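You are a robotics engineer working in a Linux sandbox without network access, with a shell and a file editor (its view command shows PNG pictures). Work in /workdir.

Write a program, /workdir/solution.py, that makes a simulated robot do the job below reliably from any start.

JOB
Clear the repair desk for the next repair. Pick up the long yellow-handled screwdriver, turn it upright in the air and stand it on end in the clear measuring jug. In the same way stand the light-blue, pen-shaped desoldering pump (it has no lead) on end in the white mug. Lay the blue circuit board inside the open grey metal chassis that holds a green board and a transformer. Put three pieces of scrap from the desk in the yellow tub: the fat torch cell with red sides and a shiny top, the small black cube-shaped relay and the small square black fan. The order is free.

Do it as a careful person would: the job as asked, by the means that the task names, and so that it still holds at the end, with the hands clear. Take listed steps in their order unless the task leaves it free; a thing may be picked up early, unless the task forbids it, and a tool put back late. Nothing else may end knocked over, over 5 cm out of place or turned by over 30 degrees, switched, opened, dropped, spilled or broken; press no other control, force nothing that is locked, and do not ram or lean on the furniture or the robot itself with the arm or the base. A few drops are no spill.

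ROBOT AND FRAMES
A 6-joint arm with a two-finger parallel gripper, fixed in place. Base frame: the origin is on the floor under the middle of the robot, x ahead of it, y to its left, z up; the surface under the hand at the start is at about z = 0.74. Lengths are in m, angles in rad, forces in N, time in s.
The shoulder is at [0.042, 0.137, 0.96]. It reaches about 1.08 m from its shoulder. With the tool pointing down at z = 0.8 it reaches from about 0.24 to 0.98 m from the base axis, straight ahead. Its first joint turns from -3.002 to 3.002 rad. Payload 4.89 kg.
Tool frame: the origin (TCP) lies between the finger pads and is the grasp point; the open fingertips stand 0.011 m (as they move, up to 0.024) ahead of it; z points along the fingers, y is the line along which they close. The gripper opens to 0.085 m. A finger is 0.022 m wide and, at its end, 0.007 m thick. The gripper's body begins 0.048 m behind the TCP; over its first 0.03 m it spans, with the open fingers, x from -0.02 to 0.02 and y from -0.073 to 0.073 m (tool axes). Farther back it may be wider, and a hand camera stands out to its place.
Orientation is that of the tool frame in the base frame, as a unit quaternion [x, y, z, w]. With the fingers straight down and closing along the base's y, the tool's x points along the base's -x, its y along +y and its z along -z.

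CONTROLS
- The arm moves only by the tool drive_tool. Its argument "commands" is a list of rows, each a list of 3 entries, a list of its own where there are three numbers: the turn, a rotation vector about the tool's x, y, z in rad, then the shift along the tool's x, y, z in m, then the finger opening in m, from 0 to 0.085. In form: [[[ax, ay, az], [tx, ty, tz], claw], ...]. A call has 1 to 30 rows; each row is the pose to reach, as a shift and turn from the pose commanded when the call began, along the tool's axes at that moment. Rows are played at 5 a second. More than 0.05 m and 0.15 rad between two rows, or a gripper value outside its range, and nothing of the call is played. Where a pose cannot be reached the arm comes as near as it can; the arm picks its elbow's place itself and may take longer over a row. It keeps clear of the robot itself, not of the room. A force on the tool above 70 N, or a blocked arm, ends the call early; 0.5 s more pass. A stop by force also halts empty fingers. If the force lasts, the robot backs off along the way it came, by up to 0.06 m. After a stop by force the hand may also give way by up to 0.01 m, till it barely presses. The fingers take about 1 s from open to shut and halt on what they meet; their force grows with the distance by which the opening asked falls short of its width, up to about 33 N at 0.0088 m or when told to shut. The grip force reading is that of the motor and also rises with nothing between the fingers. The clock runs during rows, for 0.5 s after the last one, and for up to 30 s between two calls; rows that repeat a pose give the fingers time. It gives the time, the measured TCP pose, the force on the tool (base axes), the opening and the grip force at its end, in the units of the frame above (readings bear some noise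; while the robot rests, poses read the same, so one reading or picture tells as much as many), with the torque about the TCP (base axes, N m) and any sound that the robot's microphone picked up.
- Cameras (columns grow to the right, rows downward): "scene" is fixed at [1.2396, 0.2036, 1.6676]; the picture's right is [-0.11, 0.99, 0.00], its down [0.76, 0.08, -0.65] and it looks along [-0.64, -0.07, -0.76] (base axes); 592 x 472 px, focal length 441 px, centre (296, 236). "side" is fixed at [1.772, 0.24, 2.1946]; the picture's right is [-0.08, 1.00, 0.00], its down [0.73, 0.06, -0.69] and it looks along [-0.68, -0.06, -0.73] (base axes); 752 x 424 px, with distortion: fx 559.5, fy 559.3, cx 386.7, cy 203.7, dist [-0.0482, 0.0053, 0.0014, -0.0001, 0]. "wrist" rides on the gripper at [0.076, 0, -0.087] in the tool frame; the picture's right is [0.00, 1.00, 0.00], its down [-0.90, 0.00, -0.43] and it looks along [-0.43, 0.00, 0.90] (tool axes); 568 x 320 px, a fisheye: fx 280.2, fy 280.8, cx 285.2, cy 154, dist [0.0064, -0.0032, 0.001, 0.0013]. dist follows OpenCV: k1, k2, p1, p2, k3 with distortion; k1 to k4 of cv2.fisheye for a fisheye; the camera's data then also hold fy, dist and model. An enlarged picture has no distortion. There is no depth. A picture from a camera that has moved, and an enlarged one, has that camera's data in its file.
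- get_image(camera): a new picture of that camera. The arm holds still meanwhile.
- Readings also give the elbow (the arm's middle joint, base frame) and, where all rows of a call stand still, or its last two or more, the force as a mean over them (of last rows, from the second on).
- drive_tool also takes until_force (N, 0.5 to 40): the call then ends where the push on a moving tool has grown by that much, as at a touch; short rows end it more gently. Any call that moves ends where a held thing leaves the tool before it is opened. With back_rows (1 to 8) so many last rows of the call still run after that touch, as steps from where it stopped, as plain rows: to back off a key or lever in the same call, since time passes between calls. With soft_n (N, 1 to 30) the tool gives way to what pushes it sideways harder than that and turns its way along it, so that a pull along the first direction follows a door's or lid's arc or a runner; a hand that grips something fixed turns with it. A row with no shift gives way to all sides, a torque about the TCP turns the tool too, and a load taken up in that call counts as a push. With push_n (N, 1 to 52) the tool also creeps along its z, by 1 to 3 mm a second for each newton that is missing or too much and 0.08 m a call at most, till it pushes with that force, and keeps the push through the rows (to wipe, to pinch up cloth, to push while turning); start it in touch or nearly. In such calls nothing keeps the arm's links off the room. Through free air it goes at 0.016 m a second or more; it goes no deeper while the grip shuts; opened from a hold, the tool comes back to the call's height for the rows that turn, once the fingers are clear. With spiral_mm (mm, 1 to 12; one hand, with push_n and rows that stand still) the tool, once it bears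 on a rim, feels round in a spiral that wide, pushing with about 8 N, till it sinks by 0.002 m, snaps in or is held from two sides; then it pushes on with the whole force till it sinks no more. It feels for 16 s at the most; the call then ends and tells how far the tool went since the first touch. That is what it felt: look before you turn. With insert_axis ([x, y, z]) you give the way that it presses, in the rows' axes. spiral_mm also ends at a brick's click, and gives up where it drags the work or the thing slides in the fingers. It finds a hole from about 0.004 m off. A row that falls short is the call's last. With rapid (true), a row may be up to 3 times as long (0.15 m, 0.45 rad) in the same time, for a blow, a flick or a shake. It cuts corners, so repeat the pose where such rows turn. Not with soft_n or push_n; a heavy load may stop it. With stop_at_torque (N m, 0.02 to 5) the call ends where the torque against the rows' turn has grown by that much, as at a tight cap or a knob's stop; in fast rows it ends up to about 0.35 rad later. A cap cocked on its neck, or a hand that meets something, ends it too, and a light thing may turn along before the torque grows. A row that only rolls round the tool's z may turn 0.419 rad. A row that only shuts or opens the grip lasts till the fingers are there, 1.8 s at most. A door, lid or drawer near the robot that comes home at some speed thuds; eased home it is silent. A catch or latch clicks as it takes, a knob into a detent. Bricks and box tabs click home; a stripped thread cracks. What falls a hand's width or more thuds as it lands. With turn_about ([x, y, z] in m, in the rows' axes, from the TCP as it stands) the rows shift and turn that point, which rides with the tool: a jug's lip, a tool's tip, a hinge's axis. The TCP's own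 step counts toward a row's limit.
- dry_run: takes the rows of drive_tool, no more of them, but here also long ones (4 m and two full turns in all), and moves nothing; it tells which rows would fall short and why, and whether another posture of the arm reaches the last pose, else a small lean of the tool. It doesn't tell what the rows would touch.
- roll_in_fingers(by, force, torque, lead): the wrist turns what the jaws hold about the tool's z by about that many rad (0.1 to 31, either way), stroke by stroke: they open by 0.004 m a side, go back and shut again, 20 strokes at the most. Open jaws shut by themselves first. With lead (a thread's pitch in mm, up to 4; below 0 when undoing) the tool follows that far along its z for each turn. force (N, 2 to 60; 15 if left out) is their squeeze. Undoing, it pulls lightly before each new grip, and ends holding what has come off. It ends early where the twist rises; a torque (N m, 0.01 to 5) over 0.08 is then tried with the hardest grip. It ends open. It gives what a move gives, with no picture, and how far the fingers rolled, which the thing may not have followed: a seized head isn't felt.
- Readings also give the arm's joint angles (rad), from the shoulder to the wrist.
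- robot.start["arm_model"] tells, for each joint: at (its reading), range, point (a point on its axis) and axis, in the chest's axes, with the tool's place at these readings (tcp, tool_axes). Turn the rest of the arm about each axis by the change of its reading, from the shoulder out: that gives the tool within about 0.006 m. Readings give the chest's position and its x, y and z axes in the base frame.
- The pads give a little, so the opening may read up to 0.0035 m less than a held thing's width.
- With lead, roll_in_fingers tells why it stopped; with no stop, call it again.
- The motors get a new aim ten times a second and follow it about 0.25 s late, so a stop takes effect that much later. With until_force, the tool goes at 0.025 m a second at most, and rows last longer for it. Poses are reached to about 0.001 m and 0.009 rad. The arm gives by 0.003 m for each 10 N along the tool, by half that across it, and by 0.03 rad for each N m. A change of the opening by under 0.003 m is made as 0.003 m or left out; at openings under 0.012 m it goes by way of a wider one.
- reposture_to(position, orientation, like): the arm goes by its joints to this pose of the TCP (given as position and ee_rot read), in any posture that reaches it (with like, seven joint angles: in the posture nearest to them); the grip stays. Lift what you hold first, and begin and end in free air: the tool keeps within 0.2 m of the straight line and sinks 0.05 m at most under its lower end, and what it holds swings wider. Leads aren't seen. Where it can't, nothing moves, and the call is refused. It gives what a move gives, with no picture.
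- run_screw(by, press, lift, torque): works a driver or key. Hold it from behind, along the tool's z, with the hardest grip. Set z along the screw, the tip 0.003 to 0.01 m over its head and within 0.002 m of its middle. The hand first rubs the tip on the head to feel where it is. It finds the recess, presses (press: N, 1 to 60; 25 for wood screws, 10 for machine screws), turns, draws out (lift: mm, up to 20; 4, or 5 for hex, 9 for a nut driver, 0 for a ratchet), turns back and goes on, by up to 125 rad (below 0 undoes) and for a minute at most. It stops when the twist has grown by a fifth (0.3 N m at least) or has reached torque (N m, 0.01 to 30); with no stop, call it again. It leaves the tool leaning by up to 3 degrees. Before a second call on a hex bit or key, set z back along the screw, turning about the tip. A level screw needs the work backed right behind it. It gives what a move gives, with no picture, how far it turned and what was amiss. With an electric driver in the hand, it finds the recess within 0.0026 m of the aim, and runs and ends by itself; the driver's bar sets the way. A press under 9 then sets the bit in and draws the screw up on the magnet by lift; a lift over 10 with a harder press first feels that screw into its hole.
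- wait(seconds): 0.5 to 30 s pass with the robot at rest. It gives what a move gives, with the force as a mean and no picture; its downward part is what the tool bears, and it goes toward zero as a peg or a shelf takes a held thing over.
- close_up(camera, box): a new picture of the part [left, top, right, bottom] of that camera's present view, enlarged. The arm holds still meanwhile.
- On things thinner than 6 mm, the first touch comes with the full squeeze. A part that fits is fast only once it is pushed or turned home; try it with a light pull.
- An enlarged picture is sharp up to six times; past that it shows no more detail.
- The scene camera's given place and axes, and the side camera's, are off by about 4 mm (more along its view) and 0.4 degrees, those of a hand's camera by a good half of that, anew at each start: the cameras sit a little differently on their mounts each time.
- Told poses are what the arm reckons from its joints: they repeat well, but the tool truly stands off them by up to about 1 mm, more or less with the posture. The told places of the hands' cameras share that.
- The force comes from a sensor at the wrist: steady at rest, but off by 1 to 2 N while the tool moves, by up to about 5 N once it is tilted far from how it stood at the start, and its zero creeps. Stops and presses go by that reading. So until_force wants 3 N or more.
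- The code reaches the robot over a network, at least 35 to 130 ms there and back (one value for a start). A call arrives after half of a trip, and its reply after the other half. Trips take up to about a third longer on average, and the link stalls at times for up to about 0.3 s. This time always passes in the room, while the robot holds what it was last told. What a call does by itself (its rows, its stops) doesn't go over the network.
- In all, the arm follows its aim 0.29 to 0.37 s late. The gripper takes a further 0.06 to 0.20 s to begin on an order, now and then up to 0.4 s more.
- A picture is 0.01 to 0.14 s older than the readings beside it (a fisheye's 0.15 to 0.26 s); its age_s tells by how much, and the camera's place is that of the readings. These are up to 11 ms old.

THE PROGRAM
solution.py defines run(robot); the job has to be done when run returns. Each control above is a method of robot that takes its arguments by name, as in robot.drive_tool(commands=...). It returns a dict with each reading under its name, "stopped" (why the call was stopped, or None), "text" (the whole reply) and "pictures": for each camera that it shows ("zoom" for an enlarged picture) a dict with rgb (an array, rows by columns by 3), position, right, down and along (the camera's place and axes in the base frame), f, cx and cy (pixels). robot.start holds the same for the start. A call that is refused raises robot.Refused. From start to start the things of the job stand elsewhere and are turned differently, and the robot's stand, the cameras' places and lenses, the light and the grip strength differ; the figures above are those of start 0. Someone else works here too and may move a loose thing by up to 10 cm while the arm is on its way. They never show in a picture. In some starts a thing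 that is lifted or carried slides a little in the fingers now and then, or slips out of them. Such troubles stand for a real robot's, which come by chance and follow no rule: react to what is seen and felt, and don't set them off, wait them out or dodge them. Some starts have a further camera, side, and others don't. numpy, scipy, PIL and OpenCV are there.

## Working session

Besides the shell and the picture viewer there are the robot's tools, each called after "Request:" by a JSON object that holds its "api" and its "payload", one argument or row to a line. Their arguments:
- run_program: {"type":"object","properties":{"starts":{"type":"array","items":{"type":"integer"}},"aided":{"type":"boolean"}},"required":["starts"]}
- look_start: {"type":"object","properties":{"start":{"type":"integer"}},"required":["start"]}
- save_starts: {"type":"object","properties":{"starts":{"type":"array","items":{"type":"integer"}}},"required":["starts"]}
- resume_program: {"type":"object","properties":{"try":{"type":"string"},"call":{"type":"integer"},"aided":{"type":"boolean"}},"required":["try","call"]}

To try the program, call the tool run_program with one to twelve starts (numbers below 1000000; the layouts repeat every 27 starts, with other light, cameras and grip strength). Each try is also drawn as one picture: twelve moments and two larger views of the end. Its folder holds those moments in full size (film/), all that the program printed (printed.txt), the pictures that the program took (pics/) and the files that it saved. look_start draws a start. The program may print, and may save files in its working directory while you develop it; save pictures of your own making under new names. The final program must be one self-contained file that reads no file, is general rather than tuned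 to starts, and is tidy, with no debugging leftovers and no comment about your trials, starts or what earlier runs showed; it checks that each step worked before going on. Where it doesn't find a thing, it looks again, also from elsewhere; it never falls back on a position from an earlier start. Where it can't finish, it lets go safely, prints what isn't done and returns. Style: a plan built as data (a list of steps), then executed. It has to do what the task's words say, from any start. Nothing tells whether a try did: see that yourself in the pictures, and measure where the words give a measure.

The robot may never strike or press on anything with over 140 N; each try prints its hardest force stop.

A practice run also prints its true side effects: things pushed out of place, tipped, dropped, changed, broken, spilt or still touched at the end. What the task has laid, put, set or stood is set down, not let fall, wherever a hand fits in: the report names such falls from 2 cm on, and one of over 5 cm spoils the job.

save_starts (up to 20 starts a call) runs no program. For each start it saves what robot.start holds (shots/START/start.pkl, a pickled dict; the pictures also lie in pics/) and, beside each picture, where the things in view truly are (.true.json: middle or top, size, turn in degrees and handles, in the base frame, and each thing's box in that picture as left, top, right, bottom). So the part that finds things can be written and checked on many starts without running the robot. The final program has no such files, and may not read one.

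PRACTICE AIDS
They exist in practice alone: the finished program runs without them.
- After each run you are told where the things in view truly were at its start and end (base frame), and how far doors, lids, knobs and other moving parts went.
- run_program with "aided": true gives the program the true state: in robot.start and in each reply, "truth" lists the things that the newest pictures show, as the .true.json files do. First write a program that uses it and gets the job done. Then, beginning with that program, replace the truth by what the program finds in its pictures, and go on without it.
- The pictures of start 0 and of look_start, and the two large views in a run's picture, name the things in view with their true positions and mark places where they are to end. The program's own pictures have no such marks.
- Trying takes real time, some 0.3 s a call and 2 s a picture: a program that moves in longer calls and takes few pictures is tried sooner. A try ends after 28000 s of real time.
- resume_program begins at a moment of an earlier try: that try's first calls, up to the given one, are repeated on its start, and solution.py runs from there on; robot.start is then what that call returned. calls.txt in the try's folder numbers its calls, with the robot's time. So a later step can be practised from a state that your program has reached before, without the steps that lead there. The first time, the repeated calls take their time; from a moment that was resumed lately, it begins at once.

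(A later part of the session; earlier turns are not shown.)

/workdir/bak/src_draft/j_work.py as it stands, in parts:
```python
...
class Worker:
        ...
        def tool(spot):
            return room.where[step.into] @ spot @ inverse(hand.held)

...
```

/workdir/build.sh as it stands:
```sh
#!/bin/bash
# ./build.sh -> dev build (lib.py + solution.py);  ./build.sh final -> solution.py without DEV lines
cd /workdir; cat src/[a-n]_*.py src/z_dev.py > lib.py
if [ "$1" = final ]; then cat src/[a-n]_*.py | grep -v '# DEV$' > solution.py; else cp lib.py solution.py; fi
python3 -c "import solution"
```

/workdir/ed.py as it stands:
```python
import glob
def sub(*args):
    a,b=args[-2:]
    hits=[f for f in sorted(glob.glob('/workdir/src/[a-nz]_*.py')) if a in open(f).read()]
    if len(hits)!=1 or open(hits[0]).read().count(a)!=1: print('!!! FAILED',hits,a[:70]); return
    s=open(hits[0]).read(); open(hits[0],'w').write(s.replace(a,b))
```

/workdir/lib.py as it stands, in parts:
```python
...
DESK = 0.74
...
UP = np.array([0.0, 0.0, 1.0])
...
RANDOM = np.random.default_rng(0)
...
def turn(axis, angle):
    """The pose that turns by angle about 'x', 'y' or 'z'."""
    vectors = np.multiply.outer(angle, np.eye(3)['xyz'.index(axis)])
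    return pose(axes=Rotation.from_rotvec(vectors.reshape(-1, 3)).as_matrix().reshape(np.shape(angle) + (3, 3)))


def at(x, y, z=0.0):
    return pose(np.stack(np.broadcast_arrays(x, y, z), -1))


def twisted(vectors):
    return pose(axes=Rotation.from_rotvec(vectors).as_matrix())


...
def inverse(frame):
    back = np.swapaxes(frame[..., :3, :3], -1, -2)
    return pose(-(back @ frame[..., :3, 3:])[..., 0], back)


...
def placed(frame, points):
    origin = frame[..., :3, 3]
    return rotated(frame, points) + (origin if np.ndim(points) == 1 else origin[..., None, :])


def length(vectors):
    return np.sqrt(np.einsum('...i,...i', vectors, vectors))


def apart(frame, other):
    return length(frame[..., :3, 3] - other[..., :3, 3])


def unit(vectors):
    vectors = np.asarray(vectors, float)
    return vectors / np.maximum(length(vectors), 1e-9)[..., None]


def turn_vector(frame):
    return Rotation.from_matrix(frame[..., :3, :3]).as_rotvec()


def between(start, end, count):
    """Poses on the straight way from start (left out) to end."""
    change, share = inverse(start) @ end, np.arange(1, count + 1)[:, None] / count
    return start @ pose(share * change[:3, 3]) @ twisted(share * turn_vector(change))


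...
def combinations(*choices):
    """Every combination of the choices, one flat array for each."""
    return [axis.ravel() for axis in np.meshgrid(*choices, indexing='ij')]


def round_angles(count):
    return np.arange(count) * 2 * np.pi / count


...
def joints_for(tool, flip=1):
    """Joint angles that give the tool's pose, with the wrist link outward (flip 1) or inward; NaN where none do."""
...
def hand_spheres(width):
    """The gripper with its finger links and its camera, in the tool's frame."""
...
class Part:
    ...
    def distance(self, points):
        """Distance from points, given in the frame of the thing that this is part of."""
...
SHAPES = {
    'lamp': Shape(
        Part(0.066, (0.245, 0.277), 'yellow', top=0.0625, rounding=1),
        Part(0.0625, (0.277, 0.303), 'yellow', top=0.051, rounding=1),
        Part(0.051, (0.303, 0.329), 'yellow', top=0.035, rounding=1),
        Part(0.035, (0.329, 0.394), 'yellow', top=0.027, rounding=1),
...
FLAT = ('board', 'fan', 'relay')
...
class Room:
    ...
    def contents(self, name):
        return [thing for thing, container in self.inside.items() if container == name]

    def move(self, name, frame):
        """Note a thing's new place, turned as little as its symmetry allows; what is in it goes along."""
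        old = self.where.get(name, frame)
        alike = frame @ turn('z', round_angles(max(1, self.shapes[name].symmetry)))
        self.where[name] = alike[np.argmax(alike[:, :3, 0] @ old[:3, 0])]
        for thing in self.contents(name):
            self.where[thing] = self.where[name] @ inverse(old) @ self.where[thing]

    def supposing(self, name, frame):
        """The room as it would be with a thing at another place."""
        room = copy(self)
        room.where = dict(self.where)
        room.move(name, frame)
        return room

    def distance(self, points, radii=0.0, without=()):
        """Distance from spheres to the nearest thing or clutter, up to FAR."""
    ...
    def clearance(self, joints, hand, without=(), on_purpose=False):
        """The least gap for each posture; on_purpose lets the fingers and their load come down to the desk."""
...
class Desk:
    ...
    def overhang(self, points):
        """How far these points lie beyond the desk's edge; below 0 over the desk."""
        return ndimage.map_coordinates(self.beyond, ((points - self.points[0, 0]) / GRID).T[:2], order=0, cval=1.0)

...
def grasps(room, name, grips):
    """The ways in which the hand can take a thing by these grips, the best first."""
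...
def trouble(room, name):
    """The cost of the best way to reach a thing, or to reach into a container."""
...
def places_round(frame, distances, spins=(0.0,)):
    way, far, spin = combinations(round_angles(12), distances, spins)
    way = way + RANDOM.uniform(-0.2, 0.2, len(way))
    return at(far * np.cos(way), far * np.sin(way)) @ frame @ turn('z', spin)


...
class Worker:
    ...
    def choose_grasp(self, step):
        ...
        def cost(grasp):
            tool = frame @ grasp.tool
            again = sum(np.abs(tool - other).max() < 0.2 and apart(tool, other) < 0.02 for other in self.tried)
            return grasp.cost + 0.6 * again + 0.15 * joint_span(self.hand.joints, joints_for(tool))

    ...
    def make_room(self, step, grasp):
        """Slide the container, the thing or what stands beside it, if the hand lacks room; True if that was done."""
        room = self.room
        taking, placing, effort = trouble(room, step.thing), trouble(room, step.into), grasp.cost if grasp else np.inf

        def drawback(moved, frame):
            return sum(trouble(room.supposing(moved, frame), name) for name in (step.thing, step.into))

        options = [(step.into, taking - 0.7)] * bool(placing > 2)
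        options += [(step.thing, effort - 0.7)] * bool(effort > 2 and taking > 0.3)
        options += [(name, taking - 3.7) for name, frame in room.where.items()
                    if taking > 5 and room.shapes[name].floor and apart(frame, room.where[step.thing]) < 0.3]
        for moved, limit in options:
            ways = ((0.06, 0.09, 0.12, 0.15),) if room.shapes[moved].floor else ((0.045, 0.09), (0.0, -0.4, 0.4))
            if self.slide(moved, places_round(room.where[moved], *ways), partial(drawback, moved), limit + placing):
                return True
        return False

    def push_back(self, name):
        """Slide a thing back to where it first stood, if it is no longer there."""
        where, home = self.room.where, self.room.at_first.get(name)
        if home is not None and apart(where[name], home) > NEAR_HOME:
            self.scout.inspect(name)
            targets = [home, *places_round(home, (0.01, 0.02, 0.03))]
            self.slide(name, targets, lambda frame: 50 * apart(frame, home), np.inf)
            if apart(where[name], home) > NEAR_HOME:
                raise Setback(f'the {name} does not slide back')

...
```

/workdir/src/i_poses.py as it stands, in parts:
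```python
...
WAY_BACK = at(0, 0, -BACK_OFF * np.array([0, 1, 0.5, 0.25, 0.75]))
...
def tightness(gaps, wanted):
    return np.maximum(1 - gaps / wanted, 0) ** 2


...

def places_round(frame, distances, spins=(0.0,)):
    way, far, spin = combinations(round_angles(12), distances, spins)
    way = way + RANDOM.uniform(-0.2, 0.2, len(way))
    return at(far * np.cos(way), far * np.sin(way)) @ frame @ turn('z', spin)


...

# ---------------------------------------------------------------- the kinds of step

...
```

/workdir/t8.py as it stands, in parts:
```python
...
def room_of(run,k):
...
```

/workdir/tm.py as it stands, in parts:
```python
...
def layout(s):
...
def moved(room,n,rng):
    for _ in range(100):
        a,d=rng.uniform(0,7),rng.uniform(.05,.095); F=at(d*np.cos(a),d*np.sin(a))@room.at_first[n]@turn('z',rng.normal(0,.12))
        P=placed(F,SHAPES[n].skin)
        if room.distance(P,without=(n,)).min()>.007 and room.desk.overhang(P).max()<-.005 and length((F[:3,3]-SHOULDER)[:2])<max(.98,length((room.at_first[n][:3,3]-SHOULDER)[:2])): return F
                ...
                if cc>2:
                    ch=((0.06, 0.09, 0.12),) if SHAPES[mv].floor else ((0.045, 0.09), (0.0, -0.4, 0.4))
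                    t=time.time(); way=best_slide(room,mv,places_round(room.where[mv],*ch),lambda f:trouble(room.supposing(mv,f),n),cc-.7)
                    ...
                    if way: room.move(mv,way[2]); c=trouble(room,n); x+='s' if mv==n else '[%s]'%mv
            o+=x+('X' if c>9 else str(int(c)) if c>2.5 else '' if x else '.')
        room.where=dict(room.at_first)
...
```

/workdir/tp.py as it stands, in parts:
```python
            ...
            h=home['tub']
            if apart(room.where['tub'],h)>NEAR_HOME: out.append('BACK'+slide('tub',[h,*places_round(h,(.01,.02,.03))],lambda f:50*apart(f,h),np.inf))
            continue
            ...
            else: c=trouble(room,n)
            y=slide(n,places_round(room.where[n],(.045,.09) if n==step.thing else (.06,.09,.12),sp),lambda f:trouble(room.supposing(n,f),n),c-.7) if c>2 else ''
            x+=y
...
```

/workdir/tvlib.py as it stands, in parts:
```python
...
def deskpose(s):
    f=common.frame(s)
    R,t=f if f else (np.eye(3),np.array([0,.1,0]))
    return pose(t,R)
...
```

```bash
cd /workdir && cat > t17.py <<'EOF'
from t8 import *
room,m=room_of('028_start1024',30); Dp=deskpose(25); D=inverse(Dp)
name='tub'; shape,frame=SHAPES[name],room.where[name]
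holds = grasps(room, name, shape.slides)[:30]
print([(h.tool[:3,3].round(2).tolist()) for h in holds][::3])
tools=np.array([h.tool for h in holds]); moving=('tub',); fingers=hand_spheres(0.045)
for target in places_round(frame,(0.06,0.09,0.12,0.15,0.18)):
    places = between(frame, target, 6); swept=placed(places,shape.skin)
    a=room.distance(swept, 0.006, (*moving, *FLAT, 'clutter')).min()
    new=swept[np.any(np.abs(placed(inverse(frame), swept) - shape.middle) > shape.half + 0.002, -1)]
    tr=trouble(room.supposing('tub',target),'tub')
    if tr>2.5: continue
    gaps = np.min([room.clearance(joints_for(p@tools), fingers, (*moving, 'clutter'), True) for p in places], 0)
    print((D@target)[:2,3].round(3),'solid %.3f'%a,'clut',(room.clutter.distance(new)<.006).sum(),'near',(room.distance(new,without=moving)<.008).sum(),'gap %.3f'%gaps.max(),'tr %.1f'%tr,'fan %.1f'%trouble(room.supposing('tub',target),'fan'))
# map
import cv2
xs,ys=np.meshgrid(np.arange(.4,1.,.002),np.arange(-.6,.1,.002),indexing='ij')
P=placed(Dp,np.c_[xs.ravel(),ys.ravel(),0*xs.ravel()]); P[:,2]=DESK+.01
c=(room.clutter.distance(P)<.003).reshape(xs.shape); s=(room.distance(P,without=('clutter',))<.002).reshape(xs.shape)
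P[:,2]=DESK+.26; l=(room.distance(P,without=('clutter',))<.002).reshape(xs.shape)
im=np.dstack([c*255,s*255,l*160]).astype(np.uint8)[::-1,::-1]
cv2.imwrite('v/b.png',cv2.resize(im[...,::-1],None,fx=2,fy=2,interpolation=0))
EOF
OMP_NUM_THREADS=1 python t17.py; ls runs/028_start1024 | head -20; ls runs/028_start1024/film | head -20
```

```text
[[-0.06, 0.01, 0.09], [-0.06, 0.01, 0.09], [-0.06, 0.01, 0.08], [-0.06, 0.01, 0.09], [-0.06, 0.01, 0.09], [-0.06, 0.01, 0.09], [-0.06, 0.01, 0.09], [-0.06, 0.01, 0.08], [-0.06, 0.01, 0.09], [-0.07, 0.01, 0.09]]
[ 0.748 -0.329] solid -0.015 clut 0 near 52 gap 0.042 tr 1.9 fan 0.1
[ 0.776 -0.343] solid -0.035 clut 0 near 174 gap 0.026 tr 2.5 fan 0.1
[ 0.743 -0.301] solid -0.012 clut 0 near 35 gap 0.022 tr 2.5 fan 0.1
[ 0.742 -0.251] solid -0.011 clut 0 near 55 gap -0.003 tr 2.4 fan 0.1
[ 0.771 -0.237] solid -0.034 clut 0 near 154 gap -0.024 tr 1.8 fan 0.1
[ 0.819 -0.2  ] solid -0.060 clut 0 near 242 gap -0.051 tr 2.3 fan 1.0
[ 0.711 -0.206] solid 0.024 clut 0 near 13 gap 0.007 tr 2.4 fan 0.1
[ 0.718 -0.177] solid 0.023 clut 0 near 35 gap 0.006 tr 1.3 fan 0.3
[ 0.726 -0.148] solid 0.022 clut 0 near 55 gap 0.005 tr 0.5 fan 4.8
[ 0.638 -0.182] solid 0.050 clut 104 near 118 gap 0.043 tr 2.2 fan 0.1
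[ 0.631 -0.153] solid 0.050 clut 92 near 105 gap 0.036 tr 1.1 fan 0.1
[ 0.559 -0.198] solid 0.043 clut 203 near 222 gap 0.049 tr 1.4 fan 0.1
[ 0.538 -0.31 ] solid 0.060 clut 284 near 335 gap 0.060 tr 1.7 fan 0.1
[ 0.517 -0.267] solid 0.017 clut 188 near 233 gap 0.059 tr 1.1 fan 0.1
[ 0.573 -0.359] solid 0.060 clut 342 near 358 gap 0.060 tr 1.9 fan 0.1
[ 0.541 -0.353] solid 0.060 clut 385 near 418 gap 0.060 tr 1.2 fan 0.1
[ 0.512 -0.363] solid 0.060 clut 372 near 400 gap 0.060 tr 0.4 fan 0.1
[ 0.566 -0.411] solid 0.060 clut 205 near 229 gap 0.060 tr 1.6 fan 0.1
[ 0.579 -0.467] solid 0.060 clut 123 near 144 gap 0.060 tr 2.5 fan 0.1
calls.txt
carry.txt
clutter.npz
film
film.png
log.txt
meta.json
pics
printed.txt
solution.py
00_0s.png
01_34s.png
02_111s.png
03_184s.png
04_319s.png
05_469s.png
06_603s.png
07_846s.png
08_1205s.png
09_1520s.png
10_1787s.png
11_1986s.png
```

View /workdir/v/b.png

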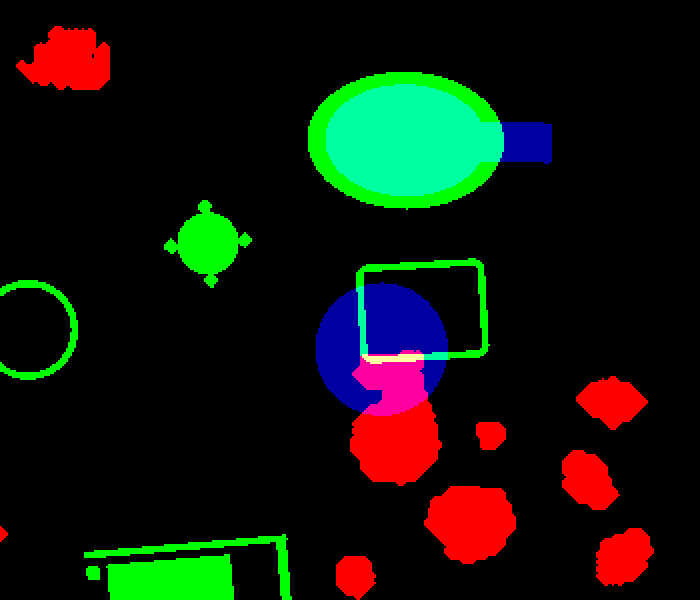

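```bash
cd /workdir; grep -l "SLIDE tub" runs/*/log.txt | tr '\n' ' '
```

```text
runs/015_start52/log.txt runs/018_start79/log.txt runs/019_start106/log.txt runs/025_start133/log.txt runs/028_start1024/log.txt 
```

```bash
cd /workdir && grep -c "SLIDE \(jug\|mug\)" runs/*/log.txt | grep -v ':0' | tr '\n' ' '; echo; for r in runs/02[4-8]*; do grep -h "SLIDE" $r/log.txt | head -4 | sed "s|^|${r#runs/} |" | cut -c1-110; done; cat lg.py
```

```text
runs/023_start75/log.txt:2 
024_start131 47 #26 SLIDE fan 1.995 0.114 [-0.040 0.021]
025_start114 63 #17 SLIDE board 1.336 0.623 [-0.008 -0.090]
025_start114 90 #31 SLIDE fan inf 0.700 [-0.042 0.080]
025_start122 126 #62 SLIDE screwdriver inf 0.000 [-0.030 0.085]
025_start133 80 #26 SLIDE tub 3.4 0.509 [-0.056 0.070]
025_start133 124 #59 SLIDE tub inf 0.360 [0.044 -0.058]
025_start134 126 #53 SLIDE screwdriver inf 0.000 [-0.044 0.078]
025_start134 141 #71 SLIDE pump 4.2 2.215 [-0.009 0.090]
026_start1002 87 #71 SLIDE pump inf 0.912 [0.076 -0.048]
026_start1005 76 #27 SLIDE fan inf 0.709 [-0.051 0.074]
027_start1013 114 #53 SLIDE screwdriver inf 0.013 [0.008 0.090]
027_start1014 70 #26 SLIDE fan inf 0.750 [-0.079 -0.042]
028_start1018 78 #31 SLIDE fan 4.1 0.656 [-0.090 -0.007]
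028_start1018 111 #63 SLIDE screwdriver 1.913 0.001 [0.008 0.044]
028_start1020 78 #27 SLIDE fan 2.323 0.615 [-0.069 0.057]
028_start1022 54 #26 SLIDE fan 3.3 0.113 [-0.035 0.028]
028_start1024 66 #26 SLIDE tub 3.4 0.613 [-0.038 0.047]
028_start1024 108 #36 SLIDE fan 7.7 0.050 [-0.023 0.039]
028_start1024 135 #41 SLIDE fan inf 0.013 [-0.008 0.044]
028_start1024 166 #49 SLIDE fan inf 0.000 [-0.002 0.045]
028_start1025 86 #54 SLIDE screwdriver inf 0.000 [-0.055 0.071]
028_start1025 100 #70 SLIDE pump 4.2 2.987 [-0.017 0.088]
import sys,re,glob
# lg.py RUNPREFIX [-v]: only unusual lines
V='-v' in sys.argv
for r in sorted(sum([glob.glob('runs/'+a+'*') if '_' not in a else ['runs/'+a.replace('_','_start')] for a in sys.argv[1:] if a!='-v'],[])):
    out=[];done=[]
    for l in open(f'{r}/log.txt'):
        w=l.split(); k=w[2]; B=re.findall(r'\[([^\[\]]*)\]',l); marks=[float(x) for x in re.findall(r'\] (-?\d\.\d+)\]',l)]
        if k=='LEAN': head='== '+r[5:]+' lean '+w[3]; continue
        if k=='wrist' and float(B[1])>.5: continue
        if k=='cand' and marks and marks[0]>.38 and (len(marks)<2 or marks[1]<marks[0]-.1): continue
        if k=='track' and ('unseen' in l or float(w[-1])>0.44 and max(abs(float(x)) for x in B[1].split())<5): continue
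        if k=='near' and marks and marks[0]>.5: continue
        if not V:
            if k=='grasp' and w[-1]!='None' and float(w[-1])<2.2 and float(w[-2])<2: continue
            if k=='shut' and max(abs(float(x)) for x in B[0].split())<8: continue
            if k=='load' and float(w[-3])>.42 and max(abs(float(x)) for x in B[0].split())<4 and max(abs(float(x)) for x in B[1].split())<.08: continue
            if k=='cabinet' and float(w[-2])>.4: continue
            if k=='placing' and float(w[3])<2.2: continue
            if k=='stop' and 'as much as was ask' in l and max(abs(float(x)) for x in B[0].split())<8: continue
            if k=='down' and float(w[3])<.006: continue
            if k=='done?' and float(w[4])>.45: continue
            if k=='DONE': done.append(w[3][:2]+str(int(float(w[4])))); continue
        out.append(re.sub(r'(?<!\d)0\.','.',' '.join(w[1:]).replace('stopped in row','row').replace('the force on the tool changed by as much as was ask','force').replace('; the commanded pose is',''))[:150])
    print(head,' '.join(done)); print('\n'.join(out))
```

```bash
cd /workdir && python lg.py 028 2>&1 | grep -v 1024 | cut -c1-220 | head -70
```

```text
== 028_start1009 lean 0.090 bo126 fa174 ce220 re267 sc317 pu368

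== 028_start1010 lean 0.090 bo151 fa201 ce330 re381 sc437 pu488
#19 track board [1] [-15.9 -9.7] .094
#19 SETBACK 86.7 the board has been moved
#44 stop 231.3 row 7: the held thing left the tool [-.100 -.300 -.800] [.032 .587 .864] .000
#44 SETBACK 232.8 the cell slipped out of the fingers
#50 stop 271.1 row 13: the held thing left the tool [.300 -.500 -.500] [.188 .573 .977] .000
#50 SETBACK 272.6 the cell slipped out of the fingers
#53 near cell 1 [[[.119 .586] .485]]
#68 load relay [1.198 .818 4.8] [-.008 -.016 .009] .697 .329 .030
#73 grasp [.386 -.140 -.912] .035 2.445 .156
== 028_start1017 lean 0.090 bo117 fa193 ce245 re291 sc346 pu430
#29 stop 143.7 row 7: the held thing left the tool [.200 -.200 -.800] [.903 -.150 .824] .026
#29 SETBACK 145.2 the fan slipped out of the fingers
#36 track tub [1] [-.219 -5.0] .797
#58 grasp [.100 .000 -.995] .047 1.025 3.9
#74 stop 376.3 row 8: the held thing left the tool [-.200 .500 -1.400] [.308 .206 .950] .000
#74 SETBACK 377.9 the pump slipped out of the fingers
== 028_start1018 lean 0.090 bo171 fa254 ce304 re349 sc429 pu476
#19 track board [1] [-20.8 10.1] .024
#19 SETBACK 91.0 the board has been moved
#27 track chassis [1] [.132 1.764] .436
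#31 grasp [-.475 .140 -.869] .071 4.8 1.289
#31 SLIDE fan 4.1 .656 [-.090 -.007]
#34 slid [-.600 1.000 -1.500]
#41 track tub [1] [5.6 2.671] .847
#42 track tub [1] [-.832 -8.7] .706
#63 grasp [.099 -.140 -.985] .035 2.317 2.470
#63 grasp [.293 -.140 -.946] .035 2.672 .348
#63 SLIDE screwdriver 1.913 .001 [.008 .044]
#66 slid [-.300 -.500 -1.200]
== 028_start1019 lean 0.090 bo115 fa166 ce223 re270 sc322 pu374
#16 near chassis 1 [[[.452 .127] .479]]
#23 load board [2.981 -.974 3.1] [-.074 .253 -.046] .437 .380 .069
#41 load cell [.255 .431 6.9] [-.016 -.024 .050] .521 .298 .033
#49 track relay [1] [-.192 .080] .430
#51 load relay [-.039 1.606 4.5] [-.023 -.169 -.026] .585 .428 .022
#66 near mug 1 [[[.250 .284] .500]]
== 028_start1020 lean 0.090 bo141 fa242 ce291 re345 sc412 pu465
#27 grasp [.365 .070 -.928] .083 3.2 1.545
#27 SLIDE fan 2.323 .615 [-.069 .057]
#30 slid [.100 -.900 -.100]
#35 shut fan .059 [-.500 1.000 11.3]
#36 load fan [1.480 -.787 1.390] [.024 .013 -.165] .472 .209 .059
#54 load relay [-.079 -.348 1.028] [-.088 -.001 -.042] .508 .411 .022
#58 near jug 1 [[[.742 .442] .402]]
#59 near jug 2 [[[.740 .447] .407]]
#80 load pump [.549 -1.593 -2.854] [-.003 -.094 .051] .560 .353 .019
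#80 track mug [2] [1.271 .315] .375
#82 track mug [2] [1.384 .115] .364
#82 down .006 [1.800 -.700 .400]
== 028_start1021 lean 0.090 bo134 fa187 ce241 re315 sc367 pu424
#15 cand board [[[.844 .350] .351]]
#22 load board [4.1 1.909 3.8] [.011 -.030 .010] .537 .206 .054
#48 stop 266.2 row 8: the held thing left the tool [-.200 .400 -.500] [.752 .507 .840] .000
#48 SETBACK 267.8 the relay slipped out of the fingers
#77 track mug [2] [-.170 -.267] .313
== 028_start1022 lean 0.090 bo115 fa202 ce249 re300 sc352 pu406
#26 grasp [-.475 .140 -.869] .071 4.0 1.441
#26 SLIDE fan 3.3 .113 [-.035 .028]
#29 slid [.600 .600 -.300]
#53 load relay [-2.507 .393 4.2] [-.005 .004 -.011] .556 .448 .030
#76 track mug [2] [2.781 -2.402] .357
== 028_start1023 lean 0.090 bo121 fa174 ce227 re270 sc347 pu451
#56 stop 293.3 row 7: the held thing left the tool [.700 -1.000 .000] [.322 .314 .819] .000
#56 SETBACK 294.9 the screwdriver slipped out of the fingers
#74 load pump [-.190 2.659 .791] [-.056 -.009 .089] .649 .395 .019
#74 stop 378.5 row 17: the held thing left the tool [1.600 -1.800 .400] [.229 .348 .996] .000
#74 SETBACK 380.1 the pump slipped out of the fingers
```

```bash
cd /workdir && cat > /tmp/e1.py <<'EOF'
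from ed import sub
import re
s=open('src/i_poses.py').read()
a=s.index('def places_round'); b=s.index('# ---------------------------------------------------------------- the kinds of step')
new='''def places_round(frame, ways, distances, spins=(0.0,)):
    way, far, spin = combinations(round_angles(ways), distances, spins)
    way = way + RANDOM.uniform(-2.4, 2.4, len(way)) / ways
    return at(far * np.cos(way), far * np.sin(way)) @ frame @ turn('z', spin)


def way_cost(room, name, target):
    """The cost of a thing's straight way over the desk to the target; infinite if something tall stands in it."""
    shape, frame, moving = room.shapes[name], room.where[name], (name, *room.contents(name))
    swept = placed(between(frame, target, 6), shape.skin)
    if room.distance(swept, 0.006, (*moving, *FLAT, 'clutter')).min() < 0 or room.desk.overhang(swept[-1]).max() > 0:
        return np.inf
    new_ground = swept[np.any(np.abs(placed(inverse(frame), swept) - shape.middle) > shape.half + 0.002, -1)]
    return (3 * apart(frame, target) + 0.5 * length(turn_vector(inverse(frame) @ target))
            + 0.015 * (room.distance(new_ground, 0.008, moving) < 0).sum()
            + 2.5 * (room.distance(new_ground, 0.006, room.where) < 0).any())


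def best_slide(room, name, targets, drawback, limit):
    """A grasp, the tool's motion and the target for the slide of least effort and drawback(target), below the limit."""
    frame, holds, best = room.where[name], [], None
    for hold in grasps(room, name, room.shapes[name].slides):
        if len(holds) < 12 or len(holds) < 40 and not any(alike(hold.tool, other.tool) for other in holds):
            holds.append(hold)
    if not holds:
        return None
    tools, pressing = np.array([hold.tool for hold in holds]), np.array([[hold.width == 0] for hold in holds])

    def tools_at(place, share):
        """Fingers that only press on the thing come more upright on the way."""
        return place @ tools @ twisted(0.45 * share * pressing * np.cross(tools[:, 2, :3], UP))

    ignored, fingers = (name, *room.contents(name), 'clutter'), hand_spheres(0.045)
    for way, target in sorted(((way_cost(room, name, target), target) for target in targets), key=itemgetter(0)):
        if way >= limit:
            break
        places, ends = between(frame, target, 6), tools_at(target, 1)
        gaps = np.min([room.clearance(joints_for(poses), fingers, ignored, True)
                       for poses in (*map(tools_at, places, np.arange(1, 6) / 6), *ends @ WAY_BACK[:, None])], 0)
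        effort = np.where(gaps > 0.004, way + 0.6 * ([hold.cost for hold in holds] + 3 * tightness(gaps, 0.022)), np.inf)
        k = effort.argmin()
        if effort[k] < limit and (cost := effort[k] + drawback(target)) < limit:
            best, limit = (holds[k], inverse(frame @ tools[k]) @ ends[k], target), cost
    return best


'''
open('src/i_poses.py','w').write(s[:a]+new+s[b:])
sub("""def unit(vectors):""","""def alike(frame, other):
    return np.abs(frame - other).max() < 0.2 and apart(frame, other) < 0.02


def unit(vectors):""")
sub("""            again = sum(np.abs(tool - other).max() < 0.2 and apart(tool, other) < 0.02 for other in self.tried)
""","""            again = sum(alike(tool, other) for other in self.tried)
""")
sub("""        alike = frame @ turn('z', round_angles(max(1, self.shapes[name].symmetry)))
        self.where[name] = alike[np.argmax(alike[:, :3, 0] @ old[:3, 0])]""","""        turned = frame @ turn('z', round_angles(max(1, self.shapes[name].symmetry)))
        self.where[name] = turned[np.argmax(turned[:, :3, 0] @ old[:3, 0])]""")
sub("""            ways = ((0.06, 0.09, 0.12, 0.15),) if room.shapes[moved].floor else ((0.045, 0.09), (0.0, -0.4, 0.4))
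""","""            ways = (36, (0.06, 0.09, 0.12, 0.15)) if room.shapes[moved].floor else (12, (0.045, 0.09), (0, -0.4, 0.4))
""")
sub("places_round(home, (0.01, 0.02, 0.03))","places_round(home, 12, (0.01, 0.02, 0.03))")
EOF
PYTHONPATH=. python /tmp/e1.py; ./build.sh; awk 'length>120 && !/# DEV$/' src/[a-n]_*.py
sed -i 's/places_round(h,(.01/places_round(h,12,(.01/; s/places_round(room.where\[n\],(.045,.09) if n==step.thing else (.06,.09,.12),sp)/places_round(room.where[n],*((12,(.045,.09)) if n==step.thing else (36,(.06,.09,.12,.15))),sp)/' tp.py
sed -i 's/ch=((0.06, 0.09, 0.12),) if SHAPES\[mv\].floor else ((0.045/ch=(36,(0.06, 0.09, 0.12,.15),) if SHAPES[mv].floor else (12,(0.045/' tm.py
cat > t16.py <<'EOF'
from t8 import *
room0,m=room_of('028_start1024',30); D=inverse(deskpose(25))
home=np.array(m[20]['where']['tub'])
for _ in range(5):
    room=room0.supposing('tub',room0.where['tub']); t=time.time()
    def drawback(frame): return sum(trouble(room.supposing('tub',frame),n) for n in ('fan','tub'))
    w=best_slide(room,'tub',places_round(room.where['tub'],36,(0.06,0.09,0.12,0.15)),drawback,3.85)
    print(w and ((D@w[2])[:2,3].round(3),round(drawback(w[2]),2),w[0].tool[:3,3].round(2),w[0].tool[:3,2].round(2),round(w[0].cost,1)),'%.0fs'%(time.time()-t))
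    if not w: continue
    room.move('tub',w[2])
    w=best_slide(room,'tub',[home,*places_round(home,12,(0.01,0.02,0.03))],lambda f:50*apart(f,home),np.inf)
    print('   back',w and ((D@w[2])[:2,3].round(3)))
EOF
OMP_NUM_THREADS=1 python t16.py
```

```text
        effort = np.where(gaps > 0.004, way + 0.6 * ([hold.cost for hold in holds] + 3 * tightness(gaps, 0.022)), np.inf)
(array([ 0.684, -0.174]), np.float64(1.85), array([-0.06,  0.01,  0.08]), array([-0.  , -0.77, -0.64]), np.float64(0.6)) 11s
   back [ 0.707 -0.251]
(array([ 0.732, -0.364]), np.float64(3.19), array([-0.06,  0.01,  0.09]), array([-0.  , -0.68, -0.73]), np.float64(0.4)) 10s
   back [ 0.703 -0.26 ]
(array([ 0.732, -0.364]), np.float64(3.2), array([-0.06,  0.01,  0.09]), array([-0.  , -0.68, -0.73]), np.float64(0.4)) 11s
   back [ 0.703 -0.26 ]
(array([ 0.732, -0.364]), np.float64(3.19), array([-0.06,  0.01,  0.09]), array([-0.  , -0.68, -0.73]), np.float64(0.4)) 10s
   back [ 0.707 -0.261]
None 11s
```

```bash
cd /workdir && cat > /tmp/e1.py <<'EOF'
from ed import sub
sub("""        effort = np.where(gaps > 0.004, way + 0.6 * ([hold.cost for hold in holds] + 3 * tightness(gaps, 0.022)), np.inf)
        k = effort.argmin()
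""","""        effort = way + 0.6 * ([hold.cost for hold in holds] + 3 * tightness(gaps, 0.022))
        effort[gaps < 0.004] = np.inf
        k = effort.argmin()
""")
sub("+ 2.5 * (room.distance(new_ground, 0.006, room.where) < 0).any())","+ 8 * (room.distance(new_ground, 0.006, room.where) < 0).any())")
sub("""        return 4 * tightness(0.08 + room.distance(above, 0.08, (name, 'clutter')).min(), 0.14)
""","""        cramped = tightness(0.08 + room.distance(above, 0.08, (name, 'clutter')).min(), 0.14)
        return max(4 * cramped, 8 * cramped ** 2)
""")
sub("options = [(step.into, taking - 0.7)] * bool(placing > 2)","options = [(step.into, effort - 0.7)] * bool(placing > 2)")
EOF
PYTHONPATH=. python /tmp/e1.py; ./build.sh; awk 'length>120 && !/# DEV$/' src/[a-n]_*.py
sed -i 's/drawback,3.85)/drawback,np.inf)/' t16.py; OMP_NUM_THREADS=1 python t16.py &
cat > t18.py <<'EOF'
from t8 import *
for r in sorted(glob.glob('runs/02[4-8]*')):
    if '1024' in r: continue
    for l in open(r+'/log.txt'):
        w=l.split()
        if w[2]=='SLIDE' and w[3]!='tub':
            room,m=room_of(r[5:],int(w[1][1:])); n=w[3]
            t=time.time(); tk=trouble(room,n)
            way=best_slide(room,n,places_round(room.where[n],12,(.045,.09),(0,-.4,.4)),lambda f:trouble(room.supposing(n,f),n),float(w[4]))
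            print(r[5:],n,w[4],'taking %.2f'%tk,way and ('hold %.1f t%.2f'%(way[0].cost,way[0].tool[2,2]),(way[2]-room.where[n])[:2,3].round(3),round(trouble(room.supposing(n,way[2]),n),2)),'was',*w[5:],'%.0fs'%(time.time()-t),flush=True)
EOF
OMP_NUM_THREADS=1 python t18.py; wait
```

```text
024_start131 fan 1.995 taking 3.92 ('hold 0.1 t-0.93', array([-0.041,  0.02 ]), np.float64(0.11)) was 0.114 [-0.040 0.021] 2s
025_start114 board 1.336 taking 2.19 None was 0.623 [-0.008 -0.090] 4s
025_start114 fan inf taking 9.78 ('hold 0.8 t-0.81', array([-0.085,  0.03 ]), np.float64(0.43)) was 0.700 [-0.042 0.080] 3s
025_start122 screwdriver inf taking 1.74 ('hold 0.0 t-1.00', array([-0.011,  0.089]), np.float64(0.2)) was 0.000 [-0.030 0.085] 4s
025_start134 screwdriver inf taking 0.69 ('hold 0.0 t-1.00', array([-0.033,  0.084]), np.float64(0.01)) was 0.000 [-0.044 0.078] 5s
025_start134 pump 4.2 taking 4.76 ('hold 2.0 t-0.73', array([-0.044,  0.079]), np.float64(0.53)) was 2.215 [-0.009 0.090] 3s
026_start1002 pump inf taking 9.83 ('hold 0.8 t-0.81', array([ 0.073, -0.052]), np.float64(0.03)) was 0.912 [0.076 -0.048] 2s
026_start1005 fan inf taking 9.80 ('hold 0.8 t-0.81', array([-0.055,  0.071]), np.float64(0.14)) was 0.709 [-0.051 0.074] 3s
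027_start1013 screwdriver inf taking 1.75 ('hold 0.0 t-1.00', array([0.007, 0.09 ]), np.float64(0.39)) was 0.013 [0.008 0.090] 4s
027_start1014 fan inf taking 9.46 ('hold 0.5 t-0.88', array([-0.082,  0.038]), np.float64(0.05)) was 0.750 [-0.079 -0.042] 3s
028_start1018 fan 4.1 taking 4.89 ('hold 0.6 t-0.73', array([-0.089, -0.012]), np.float64(0.25)) was 0.656 [-0.090 -0.007] 3s
028_start1018 screwdriver 1.913 taking 2.15 ('hold 0.0 t-1.00', array([0.006, 0.045]), np.float64(0.04)) was 0.001 [0.008 0.044] 2s
028_start1020 fan 2.323 taking 6.51 None was 0.615 [-0.069 0.057] 3s
028_start1022 fan 3.3 taking 1.37 ('hold 0.1 t-0.93', array([-0.036,  0.027]), np.float64(0.11)) was 0.113 [-0.035 0.028] 2s
028_start1025 screwdriver inf taking 0.69 ('hold 0.0 t-1.00', array([-0.037,  0.082]), np.float64(0.01)) was 0.000 [-0.055 0.071] 5s
(array([ 0.684, -0.174]), np.float64(1.85), array([-0.06,  0.01,  0.08]), array([-0.  , -0.77, -0.64]), np.float64(0.6)) 10s
   back [ 0.707 -0.251]
(array([ 0.699, -0.174]), np.float64(1.71), array([0.06, 0.01, 0.08]), array([-0.  , -0.77, -0.64]), np.float64(3.2)) 9s
   back [ 0.707 -0.251]
(array([ 0.694, -0.174]), np.float64(1.74), array([0.06, 0.01, 0.08]), array([-0.  , -0.77, -0.64]), np.float64(3.2)) 9s
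   back [ 0.707 -0.251]
(array([ 0.701, -0.174]), np.float64(1.7), array([0.06, 0.01, 0.08]), array([-0.  , -0.77, -0.64]), np.float64(3.2)) 8s
   back [ 0.707 -0.251]
(array([ 0.707, -0.175]), np.float64(1.65), array([0.06, 0.01, 0.08]), array([-0.  , -0.77, -0.64]), np.float64(3.2)) 9s
   back [ 0.707 -0.251]
028_start1025 pump 4.2 taking 4.86 ('hold 2.9 t-0.87', array([-0.002,  0.09 ]), np.float64(0.58)) was 2.987 [-0.017 0.088] 5s
```

```bash
cd /workdir; export OMP_NUM_THREADS=1; sed -i "s/'X' if c>9 else/'X' if c>(4 if SHAPES[n].floor else 9) else/" tm.py; (timeout 560 python tm.py 0 2 tub,jug,mug,chassis 14 > o1.txt 2>&1 & timeout 560 python tm.py 1 2 tub,jug,mug,chassis 14 > o2.txt 2>&1; wait); cat o1.txt o2.txt | sort -n
```

```text
0 c 
1 c 
2 c 
3 c 
4 c tu ........ss....
5 c tu .............s
6 c tu ...........s..
7 c tu .....s........
8 c 
9 c tu .s.ss.........
10 c tu .s.s....ss....
11 c tu .....s.......s
12 c tu .s.s..ss.s....
13 c 
14 c tu ..s....sss....
15 c tu s.ssssss.ssss.
16 c 
17 c 
18 c 
19 c 
20 c 
21 c 
22 c tu ..........s...
23 c tu .......s......
24 c 
25 c tu sssssssssssXXsX
26 c 
```

```bash
cd /workdir && cat > t19.py <<'EOF'
from tm import *
room=layout(25); D=inverse(deskpose(25)); rng=np.random.default_rng(25)
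for i in range(24):
    F=moved(room,'tub',rng)
    if i<11: continue
    room.where=dict(room.at_first); room.where['tub']=F; room.where.pop('board'); o=[(D@F)[:2,3].round(3),round(trouble(room,'tub'),1),len(grasps(room,'tub',SHAPES['tub'].slides))]
    for k in range(2):
        if trouble(room,'tub')<2: break
        way=best_slide(room,'tub',places_round(room.where['tub'],36,(0.06, 0.09, 0.12,.15)),lambda f:trouble(room.supposing('tub',f),'tub'),np.inf)
        if not way: o.append(None); break
        room.move('tub',way[2]); o+=[(D@way[2])[:2,3].round(3),round(trouble(room,'tub'),1)]
    h=room.at_first['tub']; w=best_slide(room,'tub',[h,*places_round(h,12,(0.01,0.02,0.03))],lambda f:50*apart(f,h),np.inf)
    print(*o,'back',w and round(apart(w[2],h),3),flush=True)
    room.where=dict(room.at_first)
EOF
OMP_NUM_THREADS=1 python t19.py
```

```text
[ 0.715 -0.329] 6.5 92 [ 0.691 -0.212] 4.6 [ 0.606 -0.088] 0.0 back 0.02
[ 0.72  -0.319] 5.0 92 [ 0.682 -0.173] 1.7 back 0.0
[ 0.721 -0.341] 7.0 96 [ 0.733 -0.191] 1.3 back 0.0
[ 0.716 -0.324] 5.7 98 [ 0.73  -0.265] 4.6 [ 0.733 -0.205] 1.7 back 0.0
[ 0.71  -0.347] 10.2 104 [ 0.743 -0.201] 1.3 back 0.0
[ 0.729 -0.306] 4.5 62 [ 0.737 -0.186] 1.1 back 0.0
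[ 0.693 -0.204] 3.6 312 [ 0.58  -0.104] 0.0 back 0.03
[ 0.716 -0.322] 5.6 84 [ 0.713 -0.172] 1.2 back 0.0
[ 0.705 -0.319] 7.1 98 [ 0.734 -0.202] 1.6 back 0.0
[ 0.689 -0.195] 2.9 366 [ 0.566 -0.11 ] 0.0 back 0.0
[ 0.714 -0.309] 6.5 82 [ 0.692 -0.161] 1.2 back 0.01
[ 0.711 -0.341] 8.9 116 [ 0.725 -0.191] 1.5 back 0.01
[ 0.709 -0.306] 7.6 84 [ 0.689 -0.157] 1.1 back 0.0
```

```bash
cd /workdir && rm -rf bak/src_ctx8_1 && cp -r src bak/src_ctx8_1 && cat src/z_dev.py && cat build.sh && df -h . | tail -1
```

```text
import json, pickle, time
META, T0 = [], time.process_time()
def fmt(x):
    if isinstance(x, (list, tuple, np.ndarray)): return '[' + ' '.join(fmt(y) for y in x) + ']'
    return ('%.3f' % x if abs(x) < 3 else '%.1f' % x) if isinstance(x, (float, np.floating)) else str(x)
def note(*a):
    with open('log.txt', 'a') as f: f.write('%d #%d ' % (time.process_time() - T0, len(META) - 1) + ' '.join(fmt(x) for x in a) + '\n')
def shot_taken(cam, hand, reply):
    META.append(dict(tag='', cam=cam, t=hand.reading['t'], joints=hand.joints.tolist(), width=hand.width, truth=reply.get('truth', []), load=hand.load,
                     where={k: v.tolist() for k, v in {**hand.room.where, **{hand.load: f for _, f in hand.carried()}}.items()}))
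    json.dump(META, open('meta.json', 'w'))
def dump(tag, scout):
    np.savez_compressed('clutter.npz', h=(scout.room.clutter.gaps == 0).sum(-1).astype(np.uint8), origin=scout.room.clutter.origin, shift=scout.scene_shift, wg=scout.wrist_gain, sg=scout.scene_gain)
def carry_log(hand, poses):
    if hand.load:
        with open('carry.txt', 'a') as f: f.write(json.dumps([hand.load, placed(np.array(poses) @ hand.held, hand.room.shapes[hand.load].middle).round(3).tolist()]) + '\n')
def variant(robot):
    note('LEAN', LEAN)
    if 'scene' not in robot.start.get('pictures', {}):
        a = robot.get_image(camera='scene'); b = robot.get_image(camera='wrist'); w = robot.wait(seconds=0.5)
        robot.start = {**robot.start, **w, 'pictures': {**a['pictures'], **b['pictures']}}
#!/bin/bash
# ./build.sh -> dev build (lib.py + solution.py);  ./build.sh final -> solution.py without DEV lines
cd /workdir; cat src/[a-n]_*.py src/z_dev.py > lib.py
if [ "$1" = final ]; then cat src/[a-n]_*.py | grep -v '# DEV$' > solution.py; else cp lib.py solution.py; fi
python3 -c "import solution"
/dev/vda        252G  5.9G   76G   8% /
```

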